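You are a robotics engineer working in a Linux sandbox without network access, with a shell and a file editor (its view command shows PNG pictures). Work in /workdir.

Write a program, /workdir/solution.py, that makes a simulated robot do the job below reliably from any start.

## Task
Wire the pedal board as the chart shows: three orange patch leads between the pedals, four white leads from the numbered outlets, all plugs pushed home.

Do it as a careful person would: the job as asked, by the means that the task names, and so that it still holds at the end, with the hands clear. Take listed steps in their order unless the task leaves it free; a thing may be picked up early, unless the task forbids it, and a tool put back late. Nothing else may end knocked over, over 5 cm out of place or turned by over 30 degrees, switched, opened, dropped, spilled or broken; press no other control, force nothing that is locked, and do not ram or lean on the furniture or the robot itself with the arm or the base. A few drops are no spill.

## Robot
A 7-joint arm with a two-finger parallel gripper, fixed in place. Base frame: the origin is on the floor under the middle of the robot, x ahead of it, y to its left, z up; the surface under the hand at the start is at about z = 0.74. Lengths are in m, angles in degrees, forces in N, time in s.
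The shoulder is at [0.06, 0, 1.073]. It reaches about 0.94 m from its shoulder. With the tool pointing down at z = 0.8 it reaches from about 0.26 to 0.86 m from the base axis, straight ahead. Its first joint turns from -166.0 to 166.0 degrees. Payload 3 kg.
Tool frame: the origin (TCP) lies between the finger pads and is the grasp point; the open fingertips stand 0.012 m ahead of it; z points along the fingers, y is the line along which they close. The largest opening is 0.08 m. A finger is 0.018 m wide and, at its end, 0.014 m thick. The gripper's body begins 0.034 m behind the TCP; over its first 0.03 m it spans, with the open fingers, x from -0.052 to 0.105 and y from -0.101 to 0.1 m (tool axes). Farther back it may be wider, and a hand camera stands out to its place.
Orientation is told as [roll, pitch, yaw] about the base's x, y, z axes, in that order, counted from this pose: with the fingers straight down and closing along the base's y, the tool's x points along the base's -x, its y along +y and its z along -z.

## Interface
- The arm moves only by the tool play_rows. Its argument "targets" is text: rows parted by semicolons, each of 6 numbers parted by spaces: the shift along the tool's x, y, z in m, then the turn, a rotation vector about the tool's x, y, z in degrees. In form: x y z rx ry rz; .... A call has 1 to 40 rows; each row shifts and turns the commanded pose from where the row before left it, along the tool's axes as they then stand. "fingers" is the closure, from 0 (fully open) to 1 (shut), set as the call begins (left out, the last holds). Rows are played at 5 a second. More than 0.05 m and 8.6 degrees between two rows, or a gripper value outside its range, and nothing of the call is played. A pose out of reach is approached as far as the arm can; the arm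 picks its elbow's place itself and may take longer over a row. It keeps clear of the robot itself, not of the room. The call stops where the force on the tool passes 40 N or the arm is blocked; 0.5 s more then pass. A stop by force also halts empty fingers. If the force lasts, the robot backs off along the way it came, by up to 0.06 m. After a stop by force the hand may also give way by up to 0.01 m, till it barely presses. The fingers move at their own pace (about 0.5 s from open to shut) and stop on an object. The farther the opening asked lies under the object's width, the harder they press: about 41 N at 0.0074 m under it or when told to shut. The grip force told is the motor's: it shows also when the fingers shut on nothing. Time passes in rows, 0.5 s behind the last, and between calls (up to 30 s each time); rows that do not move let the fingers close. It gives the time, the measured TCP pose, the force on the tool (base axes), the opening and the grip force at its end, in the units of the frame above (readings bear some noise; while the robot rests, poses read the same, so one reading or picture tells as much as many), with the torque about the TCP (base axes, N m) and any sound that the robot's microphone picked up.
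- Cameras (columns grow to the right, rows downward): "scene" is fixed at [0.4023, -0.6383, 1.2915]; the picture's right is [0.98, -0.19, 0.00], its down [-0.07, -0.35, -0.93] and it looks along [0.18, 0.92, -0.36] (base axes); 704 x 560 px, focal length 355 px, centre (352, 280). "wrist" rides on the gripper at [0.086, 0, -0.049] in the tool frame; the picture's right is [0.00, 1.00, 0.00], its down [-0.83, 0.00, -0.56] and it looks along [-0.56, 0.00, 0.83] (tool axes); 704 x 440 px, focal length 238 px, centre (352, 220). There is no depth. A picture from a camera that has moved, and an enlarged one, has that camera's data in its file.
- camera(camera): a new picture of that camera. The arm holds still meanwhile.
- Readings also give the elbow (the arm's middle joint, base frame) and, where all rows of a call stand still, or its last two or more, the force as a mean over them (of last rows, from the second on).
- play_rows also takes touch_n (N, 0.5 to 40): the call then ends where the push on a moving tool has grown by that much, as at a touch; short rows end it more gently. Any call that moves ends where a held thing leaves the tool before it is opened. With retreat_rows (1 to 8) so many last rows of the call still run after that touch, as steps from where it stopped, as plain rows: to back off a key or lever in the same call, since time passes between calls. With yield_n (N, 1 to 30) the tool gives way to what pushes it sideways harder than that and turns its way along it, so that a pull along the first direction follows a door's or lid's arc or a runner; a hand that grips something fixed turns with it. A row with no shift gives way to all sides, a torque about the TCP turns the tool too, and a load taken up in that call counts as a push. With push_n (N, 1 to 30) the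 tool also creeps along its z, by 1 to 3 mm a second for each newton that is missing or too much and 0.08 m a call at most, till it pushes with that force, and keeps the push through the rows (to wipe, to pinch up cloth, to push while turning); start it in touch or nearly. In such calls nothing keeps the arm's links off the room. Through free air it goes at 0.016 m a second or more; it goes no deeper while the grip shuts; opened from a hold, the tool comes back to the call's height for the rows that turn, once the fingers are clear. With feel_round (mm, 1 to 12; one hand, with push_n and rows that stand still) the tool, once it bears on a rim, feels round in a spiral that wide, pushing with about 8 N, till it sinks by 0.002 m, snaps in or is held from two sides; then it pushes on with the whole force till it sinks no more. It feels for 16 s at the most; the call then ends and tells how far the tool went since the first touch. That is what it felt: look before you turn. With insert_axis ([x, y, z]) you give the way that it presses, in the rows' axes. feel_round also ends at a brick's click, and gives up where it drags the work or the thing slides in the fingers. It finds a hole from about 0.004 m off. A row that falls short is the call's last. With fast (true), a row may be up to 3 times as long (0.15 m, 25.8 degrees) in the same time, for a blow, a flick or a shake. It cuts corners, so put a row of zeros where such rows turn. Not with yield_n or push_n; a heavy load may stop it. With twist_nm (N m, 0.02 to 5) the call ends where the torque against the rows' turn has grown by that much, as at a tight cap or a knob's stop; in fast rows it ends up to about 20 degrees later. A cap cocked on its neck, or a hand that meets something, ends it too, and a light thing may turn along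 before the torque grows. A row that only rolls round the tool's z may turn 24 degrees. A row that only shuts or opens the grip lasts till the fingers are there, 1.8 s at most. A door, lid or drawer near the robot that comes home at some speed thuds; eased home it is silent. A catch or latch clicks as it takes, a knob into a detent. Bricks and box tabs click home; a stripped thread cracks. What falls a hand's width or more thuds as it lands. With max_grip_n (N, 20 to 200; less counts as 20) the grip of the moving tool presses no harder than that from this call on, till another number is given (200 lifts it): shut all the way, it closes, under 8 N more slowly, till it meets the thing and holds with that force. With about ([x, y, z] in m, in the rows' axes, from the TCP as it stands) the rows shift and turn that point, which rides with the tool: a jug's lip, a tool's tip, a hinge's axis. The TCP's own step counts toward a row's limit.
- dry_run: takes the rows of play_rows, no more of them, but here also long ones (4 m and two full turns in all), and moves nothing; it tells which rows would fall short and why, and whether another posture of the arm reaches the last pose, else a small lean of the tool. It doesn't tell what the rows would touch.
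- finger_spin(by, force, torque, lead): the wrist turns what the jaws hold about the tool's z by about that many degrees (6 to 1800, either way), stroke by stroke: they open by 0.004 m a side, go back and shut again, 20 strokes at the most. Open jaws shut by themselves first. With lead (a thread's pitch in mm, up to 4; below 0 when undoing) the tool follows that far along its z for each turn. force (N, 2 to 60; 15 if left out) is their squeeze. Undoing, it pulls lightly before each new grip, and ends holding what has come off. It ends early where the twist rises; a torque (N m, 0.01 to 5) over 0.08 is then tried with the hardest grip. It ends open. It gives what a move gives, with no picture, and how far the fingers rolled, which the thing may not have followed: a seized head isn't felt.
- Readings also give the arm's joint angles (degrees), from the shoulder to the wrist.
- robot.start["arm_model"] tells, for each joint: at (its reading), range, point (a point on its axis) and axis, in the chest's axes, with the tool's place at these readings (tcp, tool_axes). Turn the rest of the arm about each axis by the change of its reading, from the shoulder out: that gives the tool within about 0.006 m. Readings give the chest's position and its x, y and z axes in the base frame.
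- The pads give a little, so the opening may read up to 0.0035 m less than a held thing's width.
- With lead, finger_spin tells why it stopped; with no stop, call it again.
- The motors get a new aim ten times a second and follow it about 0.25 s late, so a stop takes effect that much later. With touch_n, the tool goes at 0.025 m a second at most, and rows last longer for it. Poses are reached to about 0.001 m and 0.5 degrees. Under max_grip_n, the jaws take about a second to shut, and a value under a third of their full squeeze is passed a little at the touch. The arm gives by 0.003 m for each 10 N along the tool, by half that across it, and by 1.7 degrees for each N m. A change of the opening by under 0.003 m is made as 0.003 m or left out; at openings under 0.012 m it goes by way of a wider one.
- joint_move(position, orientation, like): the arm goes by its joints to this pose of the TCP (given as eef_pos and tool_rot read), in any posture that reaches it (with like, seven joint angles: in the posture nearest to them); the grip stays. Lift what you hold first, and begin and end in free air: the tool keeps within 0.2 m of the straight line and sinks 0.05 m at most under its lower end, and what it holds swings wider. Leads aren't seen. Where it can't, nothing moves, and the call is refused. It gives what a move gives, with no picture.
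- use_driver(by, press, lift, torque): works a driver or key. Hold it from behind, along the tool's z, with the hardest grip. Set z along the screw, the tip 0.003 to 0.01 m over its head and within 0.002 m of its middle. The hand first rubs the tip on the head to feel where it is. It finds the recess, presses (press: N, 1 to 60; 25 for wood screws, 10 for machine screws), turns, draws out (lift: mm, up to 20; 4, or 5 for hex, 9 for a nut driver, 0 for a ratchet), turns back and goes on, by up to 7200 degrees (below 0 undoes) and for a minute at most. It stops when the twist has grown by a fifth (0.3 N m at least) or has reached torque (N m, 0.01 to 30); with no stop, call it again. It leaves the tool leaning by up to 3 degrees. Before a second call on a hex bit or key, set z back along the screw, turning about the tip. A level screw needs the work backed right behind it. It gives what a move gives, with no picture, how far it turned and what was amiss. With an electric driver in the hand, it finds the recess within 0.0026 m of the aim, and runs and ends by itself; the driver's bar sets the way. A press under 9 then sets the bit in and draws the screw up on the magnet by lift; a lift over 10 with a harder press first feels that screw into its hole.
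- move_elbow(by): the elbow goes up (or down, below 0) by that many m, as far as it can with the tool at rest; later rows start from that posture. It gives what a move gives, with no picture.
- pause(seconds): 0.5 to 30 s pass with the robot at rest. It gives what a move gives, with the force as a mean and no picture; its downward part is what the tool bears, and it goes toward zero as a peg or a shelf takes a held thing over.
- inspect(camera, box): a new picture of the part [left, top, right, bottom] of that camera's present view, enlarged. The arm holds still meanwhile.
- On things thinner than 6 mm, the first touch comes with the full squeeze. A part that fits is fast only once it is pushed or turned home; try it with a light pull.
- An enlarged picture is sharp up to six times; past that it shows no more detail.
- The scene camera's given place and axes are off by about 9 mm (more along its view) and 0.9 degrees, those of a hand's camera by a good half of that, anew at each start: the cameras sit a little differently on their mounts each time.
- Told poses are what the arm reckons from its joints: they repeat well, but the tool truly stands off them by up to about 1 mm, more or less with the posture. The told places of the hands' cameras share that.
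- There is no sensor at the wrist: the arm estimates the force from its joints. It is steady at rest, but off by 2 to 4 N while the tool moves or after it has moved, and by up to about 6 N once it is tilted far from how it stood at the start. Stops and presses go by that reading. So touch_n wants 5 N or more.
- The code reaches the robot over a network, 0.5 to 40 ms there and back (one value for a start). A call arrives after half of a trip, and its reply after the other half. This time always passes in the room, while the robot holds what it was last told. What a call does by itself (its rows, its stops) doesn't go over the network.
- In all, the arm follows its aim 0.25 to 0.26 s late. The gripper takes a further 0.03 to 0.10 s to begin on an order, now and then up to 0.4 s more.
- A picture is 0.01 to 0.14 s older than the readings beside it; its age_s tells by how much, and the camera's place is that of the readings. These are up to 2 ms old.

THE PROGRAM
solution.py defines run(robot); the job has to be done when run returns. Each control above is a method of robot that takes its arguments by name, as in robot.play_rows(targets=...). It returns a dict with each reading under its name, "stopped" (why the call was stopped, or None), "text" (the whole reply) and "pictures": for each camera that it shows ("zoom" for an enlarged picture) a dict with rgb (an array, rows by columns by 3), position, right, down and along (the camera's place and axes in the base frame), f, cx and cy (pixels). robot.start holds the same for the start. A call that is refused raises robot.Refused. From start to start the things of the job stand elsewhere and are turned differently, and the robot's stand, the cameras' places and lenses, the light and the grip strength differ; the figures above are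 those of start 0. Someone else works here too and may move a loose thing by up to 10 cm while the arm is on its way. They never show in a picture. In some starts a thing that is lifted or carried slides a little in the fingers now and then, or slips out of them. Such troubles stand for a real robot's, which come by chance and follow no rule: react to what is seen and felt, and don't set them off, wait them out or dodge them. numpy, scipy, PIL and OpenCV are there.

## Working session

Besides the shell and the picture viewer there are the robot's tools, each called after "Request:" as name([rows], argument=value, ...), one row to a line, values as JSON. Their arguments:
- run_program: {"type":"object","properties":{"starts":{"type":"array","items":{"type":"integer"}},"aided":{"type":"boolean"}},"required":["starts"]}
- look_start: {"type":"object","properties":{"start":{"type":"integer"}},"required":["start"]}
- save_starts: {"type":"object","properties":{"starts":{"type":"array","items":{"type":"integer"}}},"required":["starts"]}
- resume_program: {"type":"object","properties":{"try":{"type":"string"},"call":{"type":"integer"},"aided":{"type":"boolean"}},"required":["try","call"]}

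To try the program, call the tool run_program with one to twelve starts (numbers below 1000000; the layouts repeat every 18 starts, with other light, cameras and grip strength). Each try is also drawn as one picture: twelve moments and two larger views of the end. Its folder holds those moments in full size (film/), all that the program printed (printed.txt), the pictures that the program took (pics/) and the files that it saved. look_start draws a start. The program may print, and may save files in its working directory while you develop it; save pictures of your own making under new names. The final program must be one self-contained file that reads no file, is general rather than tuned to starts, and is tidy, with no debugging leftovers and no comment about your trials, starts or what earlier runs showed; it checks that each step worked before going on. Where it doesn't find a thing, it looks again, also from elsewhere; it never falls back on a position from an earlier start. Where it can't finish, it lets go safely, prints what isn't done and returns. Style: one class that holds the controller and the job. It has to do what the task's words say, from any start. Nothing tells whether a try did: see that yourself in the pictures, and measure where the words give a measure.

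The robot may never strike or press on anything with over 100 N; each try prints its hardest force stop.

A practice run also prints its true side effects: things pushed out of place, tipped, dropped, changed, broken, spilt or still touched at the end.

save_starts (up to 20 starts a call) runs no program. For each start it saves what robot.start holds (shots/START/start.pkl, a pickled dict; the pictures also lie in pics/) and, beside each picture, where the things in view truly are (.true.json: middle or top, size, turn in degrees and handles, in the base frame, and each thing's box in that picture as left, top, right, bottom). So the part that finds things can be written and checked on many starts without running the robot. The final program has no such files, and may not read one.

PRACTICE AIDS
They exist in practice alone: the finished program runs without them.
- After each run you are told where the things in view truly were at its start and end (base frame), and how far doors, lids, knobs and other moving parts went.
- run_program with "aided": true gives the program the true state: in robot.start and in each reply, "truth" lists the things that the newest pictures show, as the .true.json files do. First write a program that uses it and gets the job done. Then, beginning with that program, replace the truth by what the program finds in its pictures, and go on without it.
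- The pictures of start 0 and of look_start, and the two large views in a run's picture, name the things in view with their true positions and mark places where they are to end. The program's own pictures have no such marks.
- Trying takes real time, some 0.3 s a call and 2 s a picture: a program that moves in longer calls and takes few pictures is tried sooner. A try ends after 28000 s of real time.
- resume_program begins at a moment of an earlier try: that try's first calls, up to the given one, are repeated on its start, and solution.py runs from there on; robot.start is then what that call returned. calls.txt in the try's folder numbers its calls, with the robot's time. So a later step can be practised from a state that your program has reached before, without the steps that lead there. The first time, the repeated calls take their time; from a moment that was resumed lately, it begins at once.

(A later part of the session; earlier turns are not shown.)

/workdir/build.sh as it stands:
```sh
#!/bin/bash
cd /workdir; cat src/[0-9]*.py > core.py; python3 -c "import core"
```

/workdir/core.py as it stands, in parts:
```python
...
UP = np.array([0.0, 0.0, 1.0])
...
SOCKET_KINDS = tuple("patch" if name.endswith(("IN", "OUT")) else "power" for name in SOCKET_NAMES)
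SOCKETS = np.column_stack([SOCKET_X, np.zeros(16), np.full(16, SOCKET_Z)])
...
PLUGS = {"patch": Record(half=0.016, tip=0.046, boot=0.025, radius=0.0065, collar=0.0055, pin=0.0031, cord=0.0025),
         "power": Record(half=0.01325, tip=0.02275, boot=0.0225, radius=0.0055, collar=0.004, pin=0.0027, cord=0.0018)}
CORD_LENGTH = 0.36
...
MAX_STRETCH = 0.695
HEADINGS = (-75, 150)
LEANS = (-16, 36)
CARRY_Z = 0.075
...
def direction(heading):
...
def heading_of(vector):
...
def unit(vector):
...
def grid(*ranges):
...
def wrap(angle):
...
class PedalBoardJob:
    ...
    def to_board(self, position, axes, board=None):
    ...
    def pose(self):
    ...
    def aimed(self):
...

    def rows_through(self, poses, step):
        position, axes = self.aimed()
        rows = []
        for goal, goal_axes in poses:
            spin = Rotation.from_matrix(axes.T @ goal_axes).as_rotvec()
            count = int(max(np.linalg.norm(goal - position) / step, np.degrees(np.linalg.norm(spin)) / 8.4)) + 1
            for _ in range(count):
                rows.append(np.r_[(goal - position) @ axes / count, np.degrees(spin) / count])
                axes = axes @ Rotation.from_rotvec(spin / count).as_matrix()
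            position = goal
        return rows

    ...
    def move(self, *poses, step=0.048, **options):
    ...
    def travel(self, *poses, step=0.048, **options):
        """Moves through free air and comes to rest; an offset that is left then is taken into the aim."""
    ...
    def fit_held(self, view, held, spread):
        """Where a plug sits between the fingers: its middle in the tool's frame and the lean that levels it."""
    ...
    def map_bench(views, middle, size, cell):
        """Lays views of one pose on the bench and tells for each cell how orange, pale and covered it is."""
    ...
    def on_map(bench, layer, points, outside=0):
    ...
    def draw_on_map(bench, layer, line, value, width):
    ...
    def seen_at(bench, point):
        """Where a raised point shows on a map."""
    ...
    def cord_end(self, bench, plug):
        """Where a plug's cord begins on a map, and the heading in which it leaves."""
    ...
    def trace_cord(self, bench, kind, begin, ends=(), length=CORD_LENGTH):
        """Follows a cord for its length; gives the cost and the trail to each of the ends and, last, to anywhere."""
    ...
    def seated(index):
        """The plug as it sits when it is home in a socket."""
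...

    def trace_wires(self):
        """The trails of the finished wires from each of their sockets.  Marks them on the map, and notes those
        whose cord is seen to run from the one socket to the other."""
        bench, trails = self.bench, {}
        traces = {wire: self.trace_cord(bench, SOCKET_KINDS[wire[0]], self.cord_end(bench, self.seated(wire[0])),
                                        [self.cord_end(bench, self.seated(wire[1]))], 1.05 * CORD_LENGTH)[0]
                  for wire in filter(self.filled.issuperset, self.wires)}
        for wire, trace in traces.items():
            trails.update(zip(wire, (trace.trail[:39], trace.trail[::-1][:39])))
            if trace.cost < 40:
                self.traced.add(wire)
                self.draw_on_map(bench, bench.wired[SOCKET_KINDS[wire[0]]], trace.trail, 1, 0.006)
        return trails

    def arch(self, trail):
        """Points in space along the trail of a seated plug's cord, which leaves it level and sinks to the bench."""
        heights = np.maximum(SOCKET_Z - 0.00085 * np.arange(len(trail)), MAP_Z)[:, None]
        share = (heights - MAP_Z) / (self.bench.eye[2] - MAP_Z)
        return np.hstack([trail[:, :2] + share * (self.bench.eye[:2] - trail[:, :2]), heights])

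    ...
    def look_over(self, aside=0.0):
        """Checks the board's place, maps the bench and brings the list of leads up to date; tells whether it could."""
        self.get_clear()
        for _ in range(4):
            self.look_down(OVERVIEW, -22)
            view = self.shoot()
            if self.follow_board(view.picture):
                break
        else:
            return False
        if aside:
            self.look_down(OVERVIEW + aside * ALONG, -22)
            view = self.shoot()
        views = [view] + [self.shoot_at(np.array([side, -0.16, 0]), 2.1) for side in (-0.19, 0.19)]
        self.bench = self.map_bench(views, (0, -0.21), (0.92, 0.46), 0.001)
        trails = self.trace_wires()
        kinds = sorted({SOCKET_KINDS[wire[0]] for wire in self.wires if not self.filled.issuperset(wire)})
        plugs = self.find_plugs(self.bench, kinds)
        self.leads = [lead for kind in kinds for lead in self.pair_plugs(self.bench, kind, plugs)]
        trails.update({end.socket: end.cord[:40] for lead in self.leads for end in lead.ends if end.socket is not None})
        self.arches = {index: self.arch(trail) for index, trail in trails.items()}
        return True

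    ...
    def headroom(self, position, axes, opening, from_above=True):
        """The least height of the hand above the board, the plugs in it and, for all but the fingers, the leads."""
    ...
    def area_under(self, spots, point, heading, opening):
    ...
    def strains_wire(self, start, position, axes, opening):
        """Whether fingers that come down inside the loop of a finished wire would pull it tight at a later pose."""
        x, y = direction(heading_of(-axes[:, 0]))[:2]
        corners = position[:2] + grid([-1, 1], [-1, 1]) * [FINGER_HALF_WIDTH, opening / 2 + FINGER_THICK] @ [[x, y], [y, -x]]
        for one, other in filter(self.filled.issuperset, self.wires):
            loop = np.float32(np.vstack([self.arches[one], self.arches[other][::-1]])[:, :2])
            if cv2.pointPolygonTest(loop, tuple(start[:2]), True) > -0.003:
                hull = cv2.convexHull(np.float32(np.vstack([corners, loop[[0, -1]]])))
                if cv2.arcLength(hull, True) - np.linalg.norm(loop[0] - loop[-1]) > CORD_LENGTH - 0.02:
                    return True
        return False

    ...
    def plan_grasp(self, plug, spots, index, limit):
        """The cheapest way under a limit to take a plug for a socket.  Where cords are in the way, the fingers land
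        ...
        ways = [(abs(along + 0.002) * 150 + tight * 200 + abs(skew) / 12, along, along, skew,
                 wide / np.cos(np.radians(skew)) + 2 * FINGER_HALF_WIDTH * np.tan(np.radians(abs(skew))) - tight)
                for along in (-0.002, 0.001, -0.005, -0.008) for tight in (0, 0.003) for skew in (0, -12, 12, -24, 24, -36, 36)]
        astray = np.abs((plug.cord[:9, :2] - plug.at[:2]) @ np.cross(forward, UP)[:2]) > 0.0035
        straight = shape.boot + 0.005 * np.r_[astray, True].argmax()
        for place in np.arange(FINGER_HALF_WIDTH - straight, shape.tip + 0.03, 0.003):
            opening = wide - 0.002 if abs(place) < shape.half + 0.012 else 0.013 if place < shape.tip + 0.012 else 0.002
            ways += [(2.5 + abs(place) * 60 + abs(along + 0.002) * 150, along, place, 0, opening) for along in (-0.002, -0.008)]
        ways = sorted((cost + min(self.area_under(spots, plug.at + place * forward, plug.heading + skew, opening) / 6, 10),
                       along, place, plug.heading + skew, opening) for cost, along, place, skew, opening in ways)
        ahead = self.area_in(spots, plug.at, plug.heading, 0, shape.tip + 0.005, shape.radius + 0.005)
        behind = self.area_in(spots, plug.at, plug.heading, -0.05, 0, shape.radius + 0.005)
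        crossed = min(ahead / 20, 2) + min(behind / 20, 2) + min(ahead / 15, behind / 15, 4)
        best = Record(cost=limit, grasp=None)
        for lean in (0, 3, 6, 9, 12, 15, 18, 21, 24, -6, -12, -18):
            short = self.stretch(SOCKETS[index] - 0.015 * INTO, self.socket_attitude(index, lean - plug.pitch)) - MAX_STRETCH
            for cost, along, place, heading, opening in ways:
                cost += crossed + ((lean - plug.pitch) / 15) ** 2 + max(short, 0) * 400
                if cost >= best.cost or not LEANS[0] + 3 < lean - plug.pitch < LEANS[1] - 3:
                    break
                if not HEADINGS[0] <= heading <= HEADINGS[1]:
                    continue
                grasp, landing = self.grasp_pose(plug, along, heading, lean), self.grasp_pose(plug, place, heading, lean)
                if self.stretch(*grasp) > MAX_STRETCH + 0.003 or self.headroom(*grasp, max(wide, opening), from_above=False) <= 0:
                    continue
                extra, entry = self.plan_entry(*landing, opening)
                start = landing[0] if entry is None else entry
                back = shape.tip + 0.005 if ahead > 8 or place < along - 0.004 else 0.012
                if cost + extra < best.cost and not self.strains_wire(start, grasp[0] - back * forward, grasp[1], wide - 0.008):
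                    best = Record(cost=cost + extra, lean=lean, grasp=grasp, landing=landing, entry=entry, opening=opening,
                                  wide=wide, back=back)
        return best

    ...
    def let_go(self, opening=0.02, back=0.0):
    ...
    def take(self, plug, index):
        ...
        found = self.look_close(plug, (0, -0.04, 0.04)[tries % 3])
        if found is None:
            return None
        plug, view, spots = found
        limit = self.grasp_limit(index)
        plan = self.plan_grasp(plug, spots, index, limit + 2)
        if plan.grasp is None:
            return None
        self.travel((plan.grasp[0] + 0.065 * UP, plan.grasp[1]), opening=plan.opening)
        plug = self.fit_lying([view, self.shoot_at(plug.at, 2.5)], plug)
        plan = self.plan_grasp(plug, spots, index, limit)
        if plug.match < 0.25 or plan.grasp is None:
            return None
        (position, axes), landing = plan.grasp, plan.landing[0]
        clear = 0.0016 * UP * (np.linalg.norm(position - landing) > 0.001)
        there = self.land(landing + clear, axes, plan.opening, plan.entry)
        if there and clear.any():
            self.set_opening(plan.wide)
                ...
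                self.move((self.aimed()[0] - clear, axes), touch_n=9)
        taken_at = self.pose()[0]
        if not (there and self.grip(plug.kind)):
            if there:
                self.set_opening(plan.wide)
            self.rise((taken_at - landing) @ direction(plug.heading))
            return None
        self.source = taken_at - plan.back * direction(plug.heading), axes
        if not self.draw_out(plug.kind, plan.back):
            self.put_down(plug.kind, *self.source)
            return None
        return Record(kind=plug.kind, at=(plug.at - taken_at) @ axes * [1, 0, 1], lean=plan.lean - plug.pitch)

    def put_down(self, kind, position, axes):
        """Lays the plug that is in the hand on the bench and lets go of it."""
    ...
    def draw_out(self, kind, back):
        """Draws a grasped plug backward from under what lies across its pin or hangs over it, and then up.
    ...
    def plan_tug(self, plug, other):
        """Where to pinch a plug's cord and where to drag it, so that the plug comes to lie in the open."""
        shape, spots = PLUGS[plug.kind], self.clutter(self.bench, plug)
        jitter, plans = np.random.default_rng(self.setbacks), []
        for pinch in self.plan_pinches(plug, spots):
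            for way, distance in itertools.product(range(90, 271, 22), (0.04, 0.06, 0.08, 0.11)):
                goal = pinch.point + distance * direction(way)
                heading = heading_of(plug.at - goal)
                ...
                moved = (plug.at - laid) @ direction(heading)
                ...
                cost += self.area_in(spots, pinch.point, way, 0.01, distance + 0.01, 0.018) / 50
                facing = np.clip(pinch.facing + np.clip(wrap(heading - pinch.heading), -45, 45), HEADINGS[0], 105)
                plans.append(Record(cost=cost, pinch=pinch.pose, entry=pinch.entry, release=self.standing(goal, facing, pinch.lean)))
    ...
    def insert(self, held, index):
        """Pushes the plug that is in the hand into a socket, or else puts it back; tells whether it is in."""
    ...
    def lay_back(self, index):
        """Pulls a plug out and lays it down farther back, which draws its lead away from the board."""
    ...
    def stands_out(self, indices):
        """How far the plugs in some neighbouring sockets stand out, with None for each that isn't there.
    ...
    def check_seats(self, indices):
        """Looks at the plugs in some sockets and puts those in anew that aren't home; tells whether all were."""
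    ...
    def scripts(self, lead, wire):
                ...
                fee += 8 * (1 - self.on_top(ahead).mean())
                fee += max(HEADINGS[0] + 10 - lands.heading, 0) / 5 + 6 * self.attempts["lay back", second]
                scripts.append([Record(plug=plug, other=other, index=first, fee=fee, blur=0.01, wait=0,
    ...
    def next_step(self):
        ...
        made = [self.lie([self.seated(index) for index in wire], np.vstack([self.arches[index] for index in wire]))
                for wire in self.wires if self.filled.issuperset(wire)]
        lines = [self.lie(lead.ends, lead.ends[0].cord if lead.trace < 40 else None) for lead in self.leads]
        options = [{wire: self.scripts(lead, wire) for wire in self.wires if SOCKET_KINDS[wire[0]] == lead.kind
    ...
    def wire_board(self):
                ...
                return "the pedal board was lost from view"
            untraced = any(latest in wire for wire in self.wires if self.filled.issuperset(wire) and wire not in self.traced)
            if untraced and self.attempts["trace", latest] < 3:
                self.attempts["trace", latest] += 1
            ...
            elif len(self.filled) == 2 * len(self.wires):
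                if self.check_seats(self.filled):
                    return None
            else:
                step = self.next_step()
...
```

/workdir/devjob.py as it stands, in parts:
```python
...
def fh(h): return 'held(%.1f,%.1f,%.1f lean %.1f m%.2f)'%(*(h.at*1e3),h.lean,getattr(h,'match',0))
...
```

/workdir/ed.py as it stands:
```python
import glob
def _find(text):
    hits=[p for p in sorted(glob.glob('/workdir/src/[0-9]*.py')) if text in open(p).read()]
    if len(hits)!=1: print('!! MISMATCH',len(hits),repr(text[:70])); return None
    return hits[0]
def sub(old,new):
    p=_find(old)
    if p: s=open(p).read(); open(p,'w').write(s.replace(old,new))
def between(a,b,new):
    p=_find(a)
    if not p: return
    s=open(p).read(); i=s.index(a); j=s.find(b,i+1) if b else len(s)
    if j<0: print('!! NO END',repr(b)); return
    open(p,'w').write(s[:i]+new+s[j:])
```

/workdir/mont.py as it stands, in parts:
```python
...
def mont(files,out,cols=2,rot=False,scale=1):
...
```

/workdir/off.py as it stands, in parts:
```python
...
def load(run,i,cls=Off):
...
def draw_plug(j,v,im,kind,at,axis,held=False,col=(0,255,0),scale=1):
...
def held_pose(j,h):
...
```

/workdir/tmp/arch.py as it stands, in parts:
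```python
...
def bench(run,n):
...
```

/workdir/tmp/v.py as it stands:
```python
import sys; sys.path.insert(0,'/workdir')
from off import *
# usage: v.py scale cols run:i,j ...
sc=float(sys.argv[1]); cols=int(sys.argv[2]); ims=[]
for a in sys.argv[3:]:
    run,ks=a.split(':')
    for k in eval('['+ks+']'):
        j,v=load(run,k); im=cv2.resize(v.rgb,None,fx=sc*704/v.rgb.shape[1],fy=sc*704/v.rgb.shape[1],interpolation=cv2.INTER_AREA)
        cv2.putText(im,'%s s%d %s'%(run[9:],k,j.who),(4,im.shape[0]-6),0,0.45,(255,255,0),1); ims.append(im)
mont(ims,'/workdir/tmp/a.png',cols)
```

```bash
cd /workdir && cat overs.py | head -30; cat > tmp/swap.py <<'EOF'
import sys,re; sys.path.insert(0,'/workdir')
from off import *
def bench_of(run,s):
    V=[load(run,s+k) for k in range(3)]; j=V[0][0]
    j.bench=j.map_bench([v for _,v in V],(0,-0.21),(0.92,0.46),0.001); return j
if __name__=='__main__':
  for d in sorted(glob.glob('runs/01[789]_*')):
    run=d[5:]
    O=[int(x) for x in re.findall(r'OVER s(\d+)',open(d+'/log.txt').read())]
    if not O: continue
    try: j=bench_of(run,O[-1])
    except Exception as e: continue
    if len(j.filled)<12: continue
    b=j.bench; out=[]
    for A,B in (((1,7),(4,6)),((8,14),(9,11)),((2,3),(5,10)),((5,10),(12,13))):
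        if not j.filled.issuperset(A+B): continue
        S=A+B; kind=SOCKET_KINDS[A[0]]
        ends=[j.cord_end(b,j.seated(i)) for i in S]
        C=np.array([[t.cost for t in j.trace_cord(b,kind,e,ends,1.05*CORD_LENGTH)[:4]] for e in ends]); C=np.minimum(C,C.T)
        out.append('%4.0f+%2.0f | %3.0f %3.0f'%(C[0,1],C[2,3],C[0,2]+C[1,3]-C[0,1]-C[2,3],C[0,3]+C[1,2]-C[0,1]-C[2,3]))
    print(run,'   '.join(out),flush=True)
EOF
python3 tmp/swap.py
```

```text
import sys,re; sys.path.insert(0,'/workdir')
from off import *
def overs(run):
    d=sorted(glob.glob(f'/workdir/runs/*{run}'))[-1]; L=open(d+'/log.txt').read()
    return [int(x) for x in re.findall(r'OVER s(\d+)',L)]
def bench_of(run,n):
    V=[load(run,i)[1] for i in (n,n+1,n+2)]; j=load(run,n)[0]
    return j,j.map_bench(V,(0,-0.2),(0.84,0.44),0.001)
if __name__=='__main__':
    ims=[]; sc=float(sys.argv[1]); cols=int(sys.argv[2])
    for a in sys.argv[3:]:
        run,ks=a.split(':'); O=overs(run)
        for k in (range(len(O)) if ks=='all' else eval('['+ks+']')):
            j,v=load(run,O[k]); im=ortho(v,z=0.005,box=(-.38,.38,-.35,0.04))
            im=np.clip(im*(125/np.median(im[60:300,100:660])),0,255).astype(np.uint8)
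            im=cv2.resize(im,None,fx=sc,fy=sc,interpolation=cv2.INTER_AREA); cv2.putText(im,'%s #%d s%d'%(run[9:],k,O[k]),(4,im.shape[0]-6),0,0.45,(255,255,0),1); ims.append(im)
    mont(ims,'/workdir/tmp/a.png',cols)
017_start80   18+14 | 319  14     11+ 5 | 311 880      5+ 9 | 295 830
017_start81   11+ 7 | 278   2     12+11 | 539  11      6+ 5 | 297 888      5+10 | 293 862
017_start82   16+10 |  23   6     17+13 | 771  29     12+ 7 | 313 828      7+ 8 | 300 875
017_start83   12+ 9 |  24  12     12+11 | 834  10      9+ 8 | 291 855      8+25 |  13 1627
018_start84   11+10 |  18   1     12+11 | 297  14      6+ 6 | 312 911      6+ 9 | 321 885
018_start85   10+ 8 | 282   2      8+ 8 | 289   1      7+ 4 | 287 843      4+ 9 | 313 863
018_start86   10+ 8 | 551   2      8+ 5 | 305 863      5+ 6 | 303 850
018_start88   20+10 | 252   7     12+ 9 |  94  11     12+ 5 | 297 836      5+ 8 | 315 900
018_start90    7+ 7 |  11  -0     16+11 |  32   9      9+ 6 | 297 869      6+11 | 324 882
018_start91   11+ 7 | 530   1      8+ 7 | 306   1      6+ 7 | 315 860      7+ 9 | 327 892
018_start92  131+ 7 | 293 -59     14+ 8 | 286  14      6+ 6 | 296 868      6+ 8 | 320 880
019_start100   36+11 | 515   5      9+14 | 530   6      9+ 4 | 310 850      4+ 9 | 310 856
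019_start101    9+ 6 | 287   2     14+13 | 555   1      6+ 5 | 292 821      5+ 8 | 321 890
019_start102   10+ 8 |   9   2     13+ 9 | 285  15      7+ 6 | 305 893      6+ 9 | 315 911
019_start103    7+ 9 | 295   1      9+ 6 | 309 874      6+ 9 | 297 908
019_start104   55+50 | -84 -88     17+12 |  47   8      7+ 5 | 297 873      5+10 | 324 916
019_start93    9+ 7 |  10   2     16+10 | 337  16      9+ 6 | 299 895      6+ 9 | 321 884
019_start94   11+ 6 | 557  -0      7+11 | 515  41      8+ 5 | 311 875      5+ 9 | 320 890
019_start95    8+ 9 |   8   0     11+ 9 | 279   2      9+ 6 | 307 901      6+ 7 | 324 847
019_start96    6+ 7 | 545   1      7+11 | 571  -0      9+ 5 | 281 872      5+11 | 322 906
019_start97   12+ 9 |  12   2      9+ 9 |  12   2     11+ 6 | 270 851      6+ 7 | 310 866
019_start98    8+ 9 |  57   3     16+ 8 |  10   3      8+ 4 | 318 861      4+ 7 | 308 922
019_start99   11+ 7 | 290   2     13+11 | 539  13      6+ 5 | 298 835      5+10 | 324 917
```

```bash
cd /workdir && cat > tmp/present.py <<'EOF'
import sys,re; sys.path.insert(0,'/workdir'); sys.path.insert(0,'/workdir/tmp')
from swap import *
R=[]
for d in sorted(glob.glob('runs/01[89]_*')):
    run=d[5:]
    O=[int(x) for x in re.findall(r'OVER s(\d+)',open(d+'/log.txt').read())]
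    if int(run.split('start')[1])<84: continue
    for s in O[3::3]:
        j=bench_of(run,s); b=j.bench
        for i in range(1,15):
            sh=PLUGS[SOCKET_KINDS[i]]
            pts=SOCKETS[i]+grid([-.003,-.0015,0,.0015,.003],-sh.half-sh.boot+np.array([0.002,-0.001,-0.004]),[0])
            own=b.orange if SOCKET_KINDS[i]=='patch' else b.pale
            val=j.on_map(b,own,j.seen_at(b,pts)).reshape(5,3).max(0).mean()
            R.append((run,s,i,i in j.filled,val))
pickle.dump(R,open('tmp/present.pkl','wb'))
for kind in PLUGS:
  for f in (True,False):
    v=np.array([r[4] for r in R if r[3]==f and SOCKET_KINDS[r[2]]==kind]); print(kind,f,len(v),np.percentile(v,[0,1,3,10,50,90,97,99,100]))
print([r for r in R if r[3] and r[4]<0.5])
EOF
python3 tmp/present.py
```

```text
patch True 436 [0.67 0.98 1.   1.   1.   1.   1.   1.   1.  ]
patch False 230 [0.   0.   0.   0.   0.   0.   0.   0.52 0.67]
power True 502 [0. 1. 1. 1. 1. 1. 1. 1. 1.]
power False 386 [0.   0.   0.   0.   0.   0.   0.   0.   0.95]
[('019_start104', 116, 4, True, np.float32(0.0)), ('019_start104', 134, 4, True, np.float32(0.0)), ('019_start104', 150, 4, True, np.float32(0.0))]
```

```bash
cd /workdir && cp -r src tmp/src_v7 && cat > tmp/e.py <<'EOF'
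from ed import *
sub('HEADINGS = (-75, 150)\n','WRIST_TURNS = (-195, 108)\n')
sub('''    def rows_through(self, poses, step):
''','''    def wrist_turn(self, position, heading):
        """About what the last joint reads when the hand has a heading at a place."""
        return wrap(heading_of(position - self.to_board(self.shoulder, np.eye(3))[0]) - heading + 45) - 45

    def turn_cost(self, position, heading):
        """What it costs to bring the last joint near the end of its range."""
        angle = self.wrist_turn(position, heading)
        spare = min(angle - WRIST_TURNS[0], WRIST_TURNS[1] - angle)
        return max(30 - spare, 0) / 10 if spare > 0 else np.inf

    def rows_through(self, poses, step):
''')
sub('''            count = int(max(np.linalg.norm(goal - position) / step,''','''            twist = self.wrist_turn(goal, heading_of(-goal_axes[:, 0])) - self.wrist_turn(position, heading_of(-axes[:, 0]))
            if abs(spin[2]) > 0.5 and abs(twist - np.degrees(spin[2])) > 180:
                spin -= 2 * np.pi * unit(spin)
            count = int(max(np.linalg.norm(goal - position) / step,''')
sub('''        ways = sorted((cost + min(self.area_under(spots, plug.at + place * forward, plug.heading + skew, opening) / 6, 10),
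                       along, place, plug.heading + skew, opening) for cost, along, place, skew, opening in ways)
''','''        ways = sorted((cost + min(self.area_under(spots, plug.at + place * forward, plug.heading + skew, opening) / 6, 10)
                       + self.turn_cost(plug.at, plug.heading + skew), along, place, plug.heading + skew, opening)
                      for cost, along, place, skew, opening in ways)
''')
sub('''                if not HEADINGS[0] <= heading <= HEADINGS[1]:
                    continue
''','')
sub('''                if cost + extra < best.cost and not self.strains_wire(start, grasp[0] - back * forward, grasp[1], wide - 0.008):
''','''                if forward[1] < 0 and self.headroom(grasp[0] - back * forward + 0.005 * UP, grasp[1], wide - 0.008) <= 0:
                    back = 0.0
                if cost + extra < best.cost and not self.strains_wire(start, grasp[0] - back * forward, grasp[1], wide - 0.008):
''')
sub('''-45, 45), HEADINGS[0], 105)''','''-45, 45), -75, 105)''')
sub('''max(HEADINGS[0] + 10 - lands.heading, 0) / 5''','''min(self.turn_cost(lands.at, lands.heading), 4)''')
sub('''        self.travel((plan.grasp[0] + 0.065 * UP, plan.grasp[1]), opening=plan.opening)
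''','''        if not self.travel((plan.grasp[0] + 0.065 * UP, plan.grasp[1]), opening=plan.opening):
            self.travel(self.aimed())
''')
sub('''        if not self.draw_out(plug.kind, plan.back):
            self.put_down(plug.kind, *self.source)
''','''        if not self.draw_out(plug.kind, plan.back):
            self.move((np.r_[self.pose()[0][:2], taken_at[2] + 0.002], axes), touch_n=9)
            self.let_go()
''')
between('    def trace_wires(self):','    def arch(self, trail):','''    def finished(self):
        return [wire for wire in self.wires if self.filled.issuperset(wire)]

    def boot_shows(self, index):
        """Whether the map shows the boot of a plug at a socket."""
        shape = PLUGS[SOCKET_KINDS[index]]
        points = SOCKETS[index] + grid(np.linspace(-0.003, 0.003, 5), np.linspace(-0.004, 0.002, 3) - shape.half - shape.boot, [0])
        own = self.bench.orange if SOCKET_KINDS[index] == "patch" else self.bench.pale
        return self.on_map(self.bench, own, self.seen_at(self.bench, points)).reshape(5, 3).max(0).mean() > 0.5

    def trace_between(self, one, other):
        """The cord's trail on the map from the plug in one socket to that in another, with its cost."""
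        begin, end = (self.cord_end(self.bench, self.seated(index)) for index in (one, other))
        return self.trace_cord(self.bench, SOCKET_KINDS[one], begin, [end], 1.05 * CORD_LENGTH)[0]

    def trace_wires(self):
        """The trails of the finished wires from each of their sockets.  Marks them on the map, and notes those
        whose cord is seen to run from the one socket to the other."""
        traces, trails = {wire: self.trace_between(*wire) for wire in self.finished()}, {}
        self.traced &= set(traces)
        for wire, trace in traces.items():
            trails.update(zip(wire, (trace.trail[:39], trace.trail[::-1][:39])))
            if trace.cost < 40:
                self.traced.add(wire)
                self.draw_on_map(self.bench, self.bench.wired[SOCKET_KINDS[wire[0]]], trace.trail, 1, 0.006)
        return trails

    def swapped_sockets(self):
        """Two sockets whose plugs are plainly seen to belong each in the other, or none."""
        for layer in self.bench.wired.values():
            layer[:] = 0
        cost = functools.cache(lambda one, other: self.trace_between(one, other).cost)
        for (a, b), (c, d) in itertools.combinations(self.finished(), 2):
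            for one, other in ((c, d), (d, c)) if SOCKET_KINDS[a] == SOCKET_KINDS[c] else ():
                if cost(a, one) + cost(other, b) < min(cost(a, b) + cost(c, d) - 20, 50):
                    return b, one
        return ()

''')
sub('''        trails = self.trace_wires()
''','''        for index in sorted(self.filled):
            if not self.boot_shows(index) and self.stands_out([index])[index] is None:
                self.filled.discard(index)
                self.home.discard(index)
        trails = self.trace_wires()
''')
sub('for one, other in filter(self.filled.issuperset, self.wires):','for one, other in self.finished():')
sub('''                for wire in self.wires if self.filled.issuperset(wire)]
        lines''','''                for wire in self.finished()]
        lines''')
sub('''            untraced = any(latest in wire for wire in self.wires if self.filled.issuperset(wire) and wire not in self.traced)
''','''            untraced = any(latest in wire and wire not in self.traced for wire in self.finished())
''')
sub('''                if self.check_seats(self.filled):
                    return None
''','''                swapped = self.swapped_sockets()
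                if not swapped and self.check_seats(self.filled):
                    return None
                for index in swapped:
                    self.lay_back(index)
                    self.look_over()
                self.leads = []
''')
EOF
PYTHONPATH=. python3 tmp/e.py && ./build.sh && cat > tmp/t103.py <<'EOF'
import sys,re; sys.path.insert(0,'/workdir'); sys.path.insert(0,'/workdir/tmp')
from swap import *
for run in ('019_start104','018_start92','019_start100','019_start96'):
    O=[int(x) for x in re.findall(r'OVER s(\d+)',open('runs/'+run+'/log.txt').read())]
    j=bench_of(run,O[-1]); print(run,j.swapped_sockets(),[i for i in j.filled if not j.boot_shows(i)])
j=bench_of('019_start103',139)
for h in (-180,-160,-135,-114,-100,-75,0,150,170):
    p=Record(kind='power',at=np.array([.193,-.29,.0055]),heading=h,pitch=0,match=.9,cord=np.array([[*(np.array([.193,-.29,0])-(0.0225+k*.005)*direction(np.float64(h)))[:2],h+180] for k in range(40)]))
    r=j.plan_grasp(p,np.zeros((0,2)),11,10)
    print(h,r.cost,r.grasp and (round(heading_of(-r.grasp[1][:,0])),round(j.wrist_turn(r.grasp[0],heading_of(-r.grasp[1][:,0]))),r.back),end=' ')
    if r.grasp:
        rows=np.array(j.rows_through([r.grasp],0.048)); print('rows',len(rows),rows[:,3:].sum(0).round())
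        pos,ax=j.aimed()
        for row in rows: pos=pos+ax@row[:3]; ax=ax@Rotation.from_rotvec(np.radians(row[3:])).as_matrix()
        assert np.allclose(pos,r.grasp[0],atol=1e-6) and np.allclose(ax,r.grasp[1],atol=1e-6)
    else: print()
EOF
python3 tmp/t103.py
```

```text
019_start104 (7, 4) []
018_start92 () []
019_start100 () []
019_start96 () []Traceback (most recent call last):
  File "/workdir/tmp/t103.py", line 9, in <module>
    r=j.plan_grasp(p,np.zeros((0,2)),11,10)
  File "/workdir/core.py", line 1104, in plan_grasp
    if cost + extra < best.cost and not self.strains_wire(start, grasp[0] - back * forward, grasp[1], wide - 0.008):
                                        ~~~~~~~~~~~~~~~~~^^^^^^^^^^^^^^^^^^^^^^^^^^^^^^^^^^^^^^^^^^^^^^^^^^^^^^^^^^
  File "/workdir/core.py", line 1046, in strains_wire
    loop = np.float32(np.vstack([self.arches[one], self.arches[other][::-1]])[:, :2])
                                 ~~~~~~~~~~~^^^^^
KeyError: 1
```

```bash
cd /workdir && cat > tmp/step.sh <<'EOF'
#!/bin/bash
# run, step number (index of OVER) -> log of that step
awk -v k=$2 '/^OVER/{n++} n==k+1{print} n>k+1{exit}' runs/$1/log.txt | grep -v "shot \|look_over\|get_clear" | sed -e "s/{'touch_n': \([0-9]*\)}/tn\1/; s/stopped in row [0-9]*: the force on the tool changed.*/TOUCH/; s/ q4 [0-9]*//; s/ r[0-9]*$//; s/  */ /g" | cut -c1-${3:-150}
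EOF
chmod +x tmp/step.sh; tmp/step.sh 019_start96 14; tmp/step.sh 019_start96 15 | grep -v land; tmp/step.sh 019_start97 17| grep -v land; tmp/step.sh 019_start104 7 | grep -v land
```

```text
OVER s108 S4-po(-79,-102,5.5|3 m0.67):8 po(-348,-137,5.5|57 m0.89)-S1:9 
STEP take po(-79,-102,5.5|3 m0.67) -> 6 cost 2.5 s111 cpu 5.5
 [look_close] t599 n6 at [-79. -32.2 129.9] err [ 0.2 -0.7 -0.5] 0.2 F [-1. -2. 3.] gap 18.3
 close po(-80,-111,5.5|3 m0.60)
 plan cost 2.2 lean 0 skew 0 slide 0 open 19 back 12 ENTRY [-10. -5.]
 [take] t605 n4 at [ -79.3 -113.2 77.5] err [ 0.4 -0.5 0.2] 0.1 F [0. 1. 2.] gap 18.3
 lying po(-80,-107,0.5|2,-46 m0.32)
 plan cost 6.0 lean -18 skew 0 slide 0 open 19 back 12 ENTRY [-10. -15.]
 [land] t608 n4 at [ -89.9 -121.1 74.3] err [-0.2 -0.4 -0.2] 0.3 F [ 1. -0. 2.] gap 2.6
 [land] t608 n2 at [ -90. -120.4 61.7] err [-0.3 0.3 -0.3] 0.3 F [-0. -1. 2.] gap 2.6
 [land] t610 n1 at [ -90.1 -120.4 28.2] err [-0.3 0.3 -0.3] 0.3 F [-1. -0. 4.] gap 2.6 tn9
 [land] t612 n1 at [ -79.6 -105.8 27.9] err [ 0.1 -0.1 -0.6] 0.2 F [-0. -1. 0.] gap 2.6 tn9
 [land] t612 n1 at [ -79.8 -105.7 28.1] err [-0. 0. -0.4] 0.3 F [-0. -0. 1.] gap 18.5
 [land] t613 n1 at [ -80.5 -105.1 16.2] err [-0.8 0.7 1.7] 0.6 F [-2. -1. 7.] gap 18.5 tn9
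 [grip] t614 n1 at [ -80.3 -105. 15.9] err [-0.5 0.7 1.4] 0.8 F [-1. -1. 7.] gap 9.4
 [draw_out] t615 n1 at [ -78.6 -117.7 19.3] err [ 0.8 0. -0.2] 0.4 F [1. 0. 1.] gap 9.4 tn6
 [draw_out] t618 n2 at [ -79.2 -118.1 74.7] err [ 0.2 -0.3 -0.3] 0.4 F [ 0. -0. -0.] gap 9.4 tn6
 [draw_out] t619 n2 at [ -79.2 -118.1 74.3] err [ 0.2 -0.3 -0.7] 0.4 F [ 0. -0. -0.] gap 9.4
 take held(-3.2,-0.0,15.5 lean 27.6 m0.00) gap 9.4
 [line_up] t620 n3 at [ -62.3 -112.9 74.7] err [ 0.7 0.3 -0.3] 0.4 F [-0. -1. 1.] gap 9.4 tn6
 [line_up] t621 n2 at [ -62.8 -113.2 74.4] err [ 0.2 0. -0.6] 0.3 F [-0. -0. 1.] gap 9.4
 sight held(-5.7,-0.3,17.4 lean 35.1 m0.32) [-0.4, -1.0, 0.0]
 [line_up] t623 n1 at [ -38.9 -128.9 74.4] err [ 0.1 -0.7 -0.6] 0.3 F [-1. 1. 0.] gap 9.4 tn6
 [line_up] t624 n2 at [ -39.1 -129. 74.4] err [-0.1 -0.8 -0.6] 0.3 F [-1. 1. 0.] gap 9.4
 sight held(-8.3,0.4,19.3 lean 35.3 m0.36) None
 [line_up] t626 n1 at [ -70.9 -124.2 74.3] err [ 0.1 -0.9 -0.7] 0.2 F [0. 1. 1.] gap 9.4 tn6
 [line_up] t627 n2 at [ -70.7 -123.9 74.5] err [ 0.3 -0.7 -0.5] 0.3 F [0. 0. 1.] gap 9.4
 sight held(-9.7,0.4,20.4 lean 35.3 m0.36) None
 lined None
 [put_down] t629 n5 at [ -80.8 -117.5 74.4] err [-0.6 -0.5 -0.6] 0.3 F [-2. -1. 1.] gap 9.4
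 [land] t630 n2 at [ -79.9 -116.9 62. ] err [0.3 0.1 0. ] 0.4 F [ 1. -1. 3.] gap 9.5
 [land] t632 n1 at [ -80.3 -117.3 17.7] err [-0.1 -0.2 -0.5] 0.3 F [ 1. -2. 3.] gap 9.5 tn9
 [let_go] t633 n1 at [ -80.3 -117.3 17.8] err [-0.1 -0.2 -0.4] 0.4 F [ 1. -2. 4.] gap 20.4
 [rise] t637 n2 at [ -80.3 -117.1 100.2] err [-0.2 -0. 0.2] 0.4 F [2. 0. 1.] gap 20.5 tn6
 [rise] t638 n2 at [ -80.4 -117.1 100. ] err [-0.2 -0.1 0. ] 0.3 F [2. 0. 1.] gap 20.5
RESULT 6 False t 638 real 3907
OVER s116 S4-po(-75,-99,5.5|-2 m0.64):7 po(-349,-136,5.5|57 m0.78)-S1:10 
STEP take po(-75,-99,5.5|-2 m0.64) -> 6 cost 7.0 s119 cpu 5.9
 [look_close] t657 n6 at [-114.1 -29.4 130.3] err [ 0.4 -0.6 -0.1] 0.1 F [ 0. -1. 2.] gap 20.5
 close po(-75,-108,5.5|0 m0.63)
 plan cost 2.4 lean 0 skew 0 slide 0 open 19 back 12 ENTRY [-10. -10.]
 [take] t663 n4 at [ -74.6 -110.2 77.1] err [ 0.6 -0.6 -0.2] 0.4 F [-2. -0. 1.] gap 20.5
 lying po(-75,-105,10.1|1,-5 m0.28)
 plan cost 2.6 lean -6 skew 0 slide 0 open 19 back 12 ENTRY [-15. -5.]
 [grip] t677 n1 at [ -75.2 -105.8 16.6] err [ 0. -0. -0.] 0.1 F [ 0. -2. 4.] gap 9.6
 [draw_out] t678 n1 at [ -74.5 -117.7 22. ] err [0.6 0.1 0.4] 0.1 F [-2. 0. 1.] gap 9.6 tn6
 [draw_out] t680 n2 at [ -74.7 -118.2 74.6] err [ 0.4 -0.4 -0.4] 0.1 F [1. 0. 1.] gap 9.6 tn6
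 [draw_out] t681 n2 at [ -74.7 -118.2 74.4] err [ 0.4 -0.5 -0.6] 0.1 F [1. 0. 1.] gap 9.6
 take held(-1.6,-0.0,6.5 lean -1.5 m0.00) gap 9.6
 [line_up] t682 n1 at [ -63. -113.4 75.3] err [ 0. -0.2 0.3] 0.2 F [-0. -1. 2.] gap 9.6 tn6
 [line_up] t683 n2 at [ -63. -113.4 75.1] err [ 0. -0.2 0.1] 0.2 F [-0. -1. 2.] gap 9.6
 sight held(-1.3,0.4,5.1 lean 16.7 m0.37) [-0.2, -0.3, 0.0]
 [line_up] t686 n2 at [-50.5 -72.8 66.2] err [ 0.2 0.1 -0.8] 0.3 F [-0. -1. 2.] gap 9.6 tn6
 [line_up] t687 n1 at [-50.5 -61.3 47.7] err [ 0.3 -0.3 -0. ] 0.3 F [-1. 2. -1.] gap 9.6 tn6
 [line_up] t688 n2 at [-50.6 -61.4 47.8] err [ 0.1 -0.4 0.1] 0.3 F [-1. 2. -1.] gap 9.6
 sight held(-3.7,0.3,3.9 lean 7.5 m0.38) None
 [line_up] t690 n1 at [-50.6 -73.8 67. ] err [ 0.1 -0.8 0. ] 0.3 F [-2. 1. -0.] gap 9.6 tn6
 [line_up] t691 n2 at [-50.6 -73.8 66.8] err [ 0.1 -0.8 -0.2] 0.3 F [-2. 1. -0.] gap 9.6
 [line_up] t693 n2 at [ -38.6 -128.7 75.2] err [ 0.4 -0.5 0.2] 0.2 F [0. 3. 0.] gap 9.6 tn6
 [line_up] t694 n2 at [ -38.8 -128.6 74.9] err [ 0.2 -0.4 -0.1] 0.2 F [1. 2. 0.] gap 9.6
 sight held(0.1,0.2,3.8 lean 17.3 m0.42) [-0.2, 0.7, 0.0]
 [line_up] t698 n3 at [-50.4 -71. 67.1] err [ 0.6 -0.6 0.1] 0.1 F [0. 1. 2.] gap 9.6 tn6
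 [line_up] t699 n1 at [-51. -59.1 46.6] err [ 0.1 -0.7 -0.2] 0.1 F [-1. -0. 0.] gap 9.6 tn6
 [line_up] t700 n2 at [-51. -59.1 46.7] err [-0. -0.8 -0.1] 0.1 F [-1. -0. 0.] gap 9.6
 sight held(-1.3,0.2,2.6 lean 7.8 m0.38) None
 [line_up] t702 n1 at [-50.6 -70.9 66.4] err [ 0.4 -0.6 -0.6] 0.1 F [1. 1. 1.] gap 9.6 tn6
 [line_up] t703 n2 at [-50.5 -70.7 66.4] err [ 0.5 -0.4 -0.6] 0.1 F [1. 1. 1.] gap 9.6
 [line_up] t705 n3 at [ -70.1 -123.5 74.2] err [ 0.9 -0.3 -0.8] 0.1 F [0. 1. 1.] gap 9.6 tn6
 [line_up] t706 n2 at [ -70.3 -123.5 74.1] err [ 0.7 -0.3 -0.9] 0.1 F [0. 1. 1.] gap 9.6
 sight held(4.5,0.4,2.1 lean 17.2 m0.40) [-0.4, -0.3, 0.0]
 lined None
 [put_down] t708 n3 at [ -75.2 -117.9 74.6] err [-0.1 -0.3 -0.4] 0.1 F [ 1. -1. 2.] gap 9.6
 [let_go] t712 n1 at [ -74.9 -117.8 19.1] err [ 0.3 -0.2 0.4] 0.2 F [-2. 1. 4.] gap 19.4
 [rise] t715 n2 at [ -74.8 -118.2 99.5] err [ 0.3 -0.6 -0.5] 0.1 F [ 2. -1. 0.] gap 19.6 tn6
 [rise] t716 n2 at [ -74.9 -118. 99.5] err [ 0.3 -0.4 -0.5] 0.2 F [ 2. -1. 0.] gap 19.6
RESULT 6 False t 716 real 4388
OVER s114 pa(-293,-108,6.5|56 m0.95)-S3:6 S1-po(-152,-86,5.5|-25 m0.72):8 
STEP take po(-152,-86,5.5|-25 m0.72) -> 7 cost 7.2 s117 cpu 6.4
 [look_close] t701 n6 at [-192.7 -25.9 138.2] err [-0.2 -0.2 0. ] 0.2 F [-0. 0. 2.] gap 14.5
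 close po(-153,-88,5.5|-26 m0.59)
 plan cost 3.1 lean 0 skew -0 slide 0 open 19 back 12 ENTRY [-25. -10.]
 [take] t708 n5 at [-153.6 -90.4 76.8] err [ 0.5 -0.2 -0.5] 0.3 F [-1. 1. 3.] gap 19.3
 lying po(-153,-87,3.8|-24,1 m0.41)
 plan cost 3.1 lean 0 skew -0 slide 0 open 19 back 12 ENTRY [-25. -10.]
 [grip] t724 n1 at [-153.9 -89.5 12.1] err [ 0.3 -0.6 -0.2] 0.2 F [-0. -0. 2.] gap 9.4
 [draw_out] t725 n1 at [-158.9 -100.3 17.3] err [ 0.1 -0.4 -0. ] 0.2 F [-0. 2. 1.] gap 9.4 tn6
 [draw_out] t728 n2 at [-159. -100.6 74.9] err [ 0. -0.7 -0.1] 0.1 F [-0. -1. -1.] gap 9.4 tn6
 [draw_out] t729 n2 at [-159. -100.6 75. ] err [ 0. -0.7 -0. ] 0.1 F [-0. -1. -0.] gap 9.4
 take held(-2.4,-0.0,8.6 lean -0.5 m0.00) gap 9.4
 [line_up] t734 n3 at [ -44.2 -111.6 75. ] err [-15.2 1.6 -0. ] 2.4 F [-4. 1. 2.] gap 9.4 tn6 TOUCH
 [line_up] t736 n1 at [ -36.6 -112.8 75.6] err [-7.6 0.4 0.6] 2.5 F [-3. 2. -0.] gap 9.4 tn6 TOUCH
 [line_up] t737 n1 at [ -35. -112.9 75.8] err [-6. 0.3 0.8] 2.4 F [-5. 3. -1.] gap 9.4 tn6 TOUCH
 lined None
 [put_down] t738 n5 at [-156.7 -95.5 74.7] err [ 2.8 4.6 -0.3] 2.4 F [0. 1. 1.] gap 9.4
 [let_go] t742 n1 at [-159.3 -99.6 14.7] err [0.2 0.5 0.3] 0.4 F [-2. 1. 5.] gap 19.6
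 [rise] t744 n2 at [-159.1 -99.1 28.9] err [ 0.5 1. -71.1] 0.4 F [-1. -0. 0.] gap 19.6 tn6 TOUCH
 [rise] t747 n2 at [-159.3 -100.1 99.7] err [ 0.3 0. -0.3] 0.4 F [-1. -0. 0.] gap 19.6 tn6
 [rise] t748 n2 at [-159.4 -100. 99.6] err [ 0.2 0.1 -0.4] 0.4 F [-1. 0. 0.] gap 19.6
RESULT 7 False t 748 real 4498
OVER s63 pa(-9,-83,6.5|-7 m0.93)-pa(32,-88,6.5|-6 m0.88):7 S2-pa(-139,-49,6.5|-18 m0.89):5 po(-95,-65,5.5|-2 m0.99)-po(-53,-69,5.5|-3 m0.98):8 po(-263
STEP take pa(-139,-49,6.5|-18 m0.89) -> 3 cost 5.4 s66 cpu 12.5
 [look_close] t365 n9 at [-179.7 -30.4 159. ] err [-0.8 -0.6 -1.2] 0.4 F [ 0. -0. -2.] gap 18.2
 close pa(-136,-46,6.5|-19 m0.83)
 plan cost 2.0 lean 15 skew 12 slide 0 open 25 back 12
 [take] t367 n3 at [-136.5 -49.7 80.2] err [0.7 0.4 1. ] 0.4 F [-0. 1. -2.] gap 25.1
 lying pa(-137,-47,4.9|-19,1 m0.65)
 plan cost 1.5 lean 12 skew 12 slide 0 open 25 back 12
 [grip] t372 n1 at [-138. -51.2 13.5] err [-0. -0.3 -0.4] 0.3 F [-1. 1. -2.] gap 11.3
 [draw_out] t373 n4 at [-140. -66. 74.8] err [-0.5 -0.3 -0.2] 0.4 F [-0. 0. -3.] gap 11.0
 take held(-2.2,-0.0,9.4 lean 10.9 m0.00) gap 11.0
 [line_up] t374 n3 at [-153.3 -115.9 75.2] err [-0.3 0.1 0.2] 0.3 F [ 1. -0. -1.] gap 11.0
 sight held(-2.7,-1.1,11.6 lean -9.4 m0.61) [0.4, 1.0, 0.0]
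 [line_up] t376 n2 at [-177.8 -130.7 75.1] err [-0.8 0.3 0.1] 0.3 F [-0. 1. -2.] gap 11.0
 sight held(-2.3,-1.3,11.9 lean -9.5 m0.65) [0.0, -1.3, 0.0]
 [line_up] t377 n2 at [-145.2 -125.7 74.5] err [-0.2 0.3 -0.5] 0.2 F [-1. 1. -1.] gap 11.0
 sight held(-2.5,-0.9,11.7 lean -9.4 m0.64) [0.2, 0.1, 0.0]
 lined None
 [put_down] t378 n4 at [-143.4 -62.9 74.9] err [-1.4 -0.4 -0.1] 0.3 F [ 1. 1. -1.] gap 11.0
 [let_go] t382 n1 at [-140.9 -62. 20.1] err [ 1.2 0.5 -0.3] 0.1 F [-1. 1. -1.] gap 20.0
 [rise] t383 n3 at [-141.3 -62.3 99.2] err [ 0.7 0.2 -0.8] 0.1 F [-1. 2. -2.] gap 20.0
RESULT 3 False t 383 real 2601
```

```bash
cd /workdir && sed -i "s/^j=bench_of('019_start103',139)/j=bench_of('019_start103',139); j.arches={i:j.arch(t) for i,t in j.trace_wires().items()}/; s/^for run in (.*/for run in ():/" tmp/t103.py && python3 tmp/t103.py; python3 tmp/v.py 0.66 3 019_start96:111,112,113,120,121,122
```

```text
-180 1.5695683409426693 (168, -171, 0.012) rows 21 [  32.   -3. -165.]
-160 3.169568340942669 (164, -167, 0.012) rows 20 [  31.   -4. -161.]
-135 4.83043165905733 (-99, 97, 0.012) rows 13 [-19. -16.  98.]
-114 2.930431659057331 (-90, 88, 0.012) rows 11 [-17. -17.  89.]
-100 1.7304316590573308 (-88, 86, 0.012) rows 11 [-17. -18.  87.]
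-75 0.0 (-75, 73, 0.012) rows 10 [-14. -19.  74.]
0 0.0 (0, -3, 0.012) rows 9 [  0. -22.   0.]
150 0.0 (150, -153, 0.012) rows 18 [  29.   -8. -147.]
170 0.7695683409426692 (170, -173, 0.012) rows 21 [  32.   -3. -167.]
```

View /workdir/tmp/a.png

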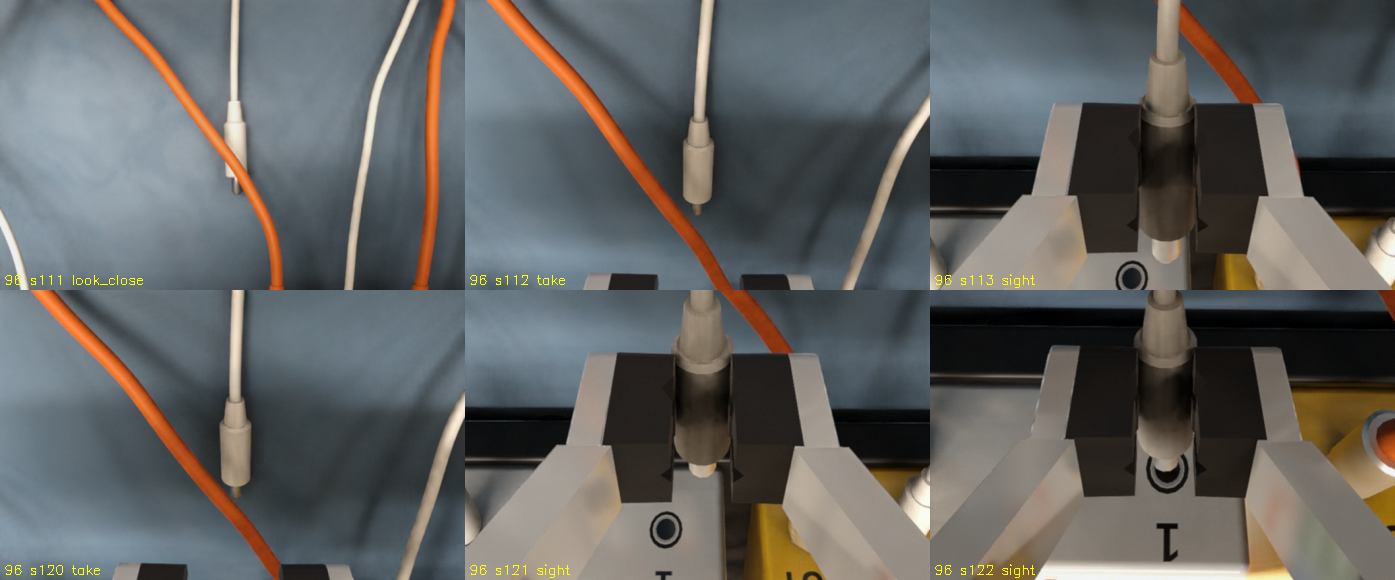

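```bash
cd /workdir && cat > tmp/t96.py <<'EOF'
import sys,re; sys.path.insert(0,'/workdir')
from off import *
ims=[]
for d in sorted(glob.glob('runs/01[89]_*')):
    run=d[5:]; n=None
    for l in open(d+'/log.txt'):
        m=re.match(r'    shot (\d+) sight',l)
        if m: n=int(m[1])
        m=re.match(r'  sight held\((.*),(.*),(.*) lean (.*) m(.*)\)',l)
        if m and float(m[5])<0.45:
            j,v=load(run,n); kind='power' if j.reading['finger_gap']<0.0105 else 'patch'
            h=Record(kind=kind,at=np.array([float(m[k]) for k in (1,2,3)])/1e3,lean=float(m[4]),match=float(m[5]))
            w=j.fit_held(v,Record(kind=kind,at=np.array([-.002,h.at[1],.008]),lean=10),(0.005,0.0006,0.0045,20))
            print(run,n,fh(h),fh(w))
            if run[-2:]=='96':
                im=v.rgb.copy(); draw_plug(j,v,im,kind,*held_pose(j,w),held=True); ims.append(im[:,150:550])
mont([cv2.resize(i,None,fx=.7,fy=.7) for i in ims],'tmp/a.png',4)
EOF
python3 tmp/t96.py
```

```text
018_start77 25 held(5.7,0.7,5.7 lean 10.2 m0.29) held(-15.8,1.0,6.5 lean 11.6 m0.30)
018_start77 26 held(8.0,0.8,4.6 lean 11.1 m0.33) held(4.9,0.9,6.5 lean 9.8 m0.30)
018_start77 27 held(12.6,1.0,4.4 lean 2.3 m0.37) held(-10.8,0.7,3.6 lean 15.4 m0.32)
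018_start85 89 held(-4.8,-1.1,11.8 lean 12.0 m0.44) held(-15.1,-1.0,7.6 lean 4.3 m0.43)
019_start104 132 held(-5.1,-0.9,10.2 lean 5.6 m0.44) held(-5.2,-0.9,10.2 lean 5.5 m0.44)
019_start104 133 held(-4.3,-0.9,9.7 lean 6.3 m0.43) held(-4.0,-0.9,9.5 lean 6.3 m0.43)
019_start96 113 held(-5.7,-0.3,17.4 lean 35.1 m0.32) held(-8.4,0.2,9.6 lean -17.0 m0.45)
019_start96 114 held(-8.3,0.4,19.3 lean 35.3 m0.36) held(-18.6,0.3,10.6 lean 5.3 m0.38)
019_start96 115 held(-9.7,0.4,20.4 lean 35.3 m0.36) held(-5.1,0.5,3.8 lean 9.1 m0.35)
019_start96 121 held(-1.3,0.4,5.1 lean 16.7 m0.37) held(-7.7,0.3,12.7 lean -6.4 m0.48)
019_start96 122 held(-3.7,0.3,3.9 lean 7.5 m0.38) held(-6.1,0.5,3.3 lean 11.5 m0.40)
019_start96 123 held(0.1,0.2,3.8 lean 17.3 m0.42) held(0.2,0.2,3.7 lean 17.4 m0.42)
019_start96 124 held(-1.3,0.2,2.6 lean 7.8 m0.38) held(-13.6,0.5,8.0 lean 4.1 m0.44)
019_start96 125 held(4.5,0.4,2.1 lean 17.2 m0.40) held(-7.2,0.3,12.2 lean -6.2 m0.52)
019_start96 153 held(-2.7,0.0,9.1 lean -0.6 m0.35) held(-3.0,0.0,9.3 lean -0.7 m0.35)
019_start96 154 held(-3.4,0.0,10.6 lean -8.1 m0.36) held(-13.3,0.2,7.1 lean 19.4 m0.40)
```

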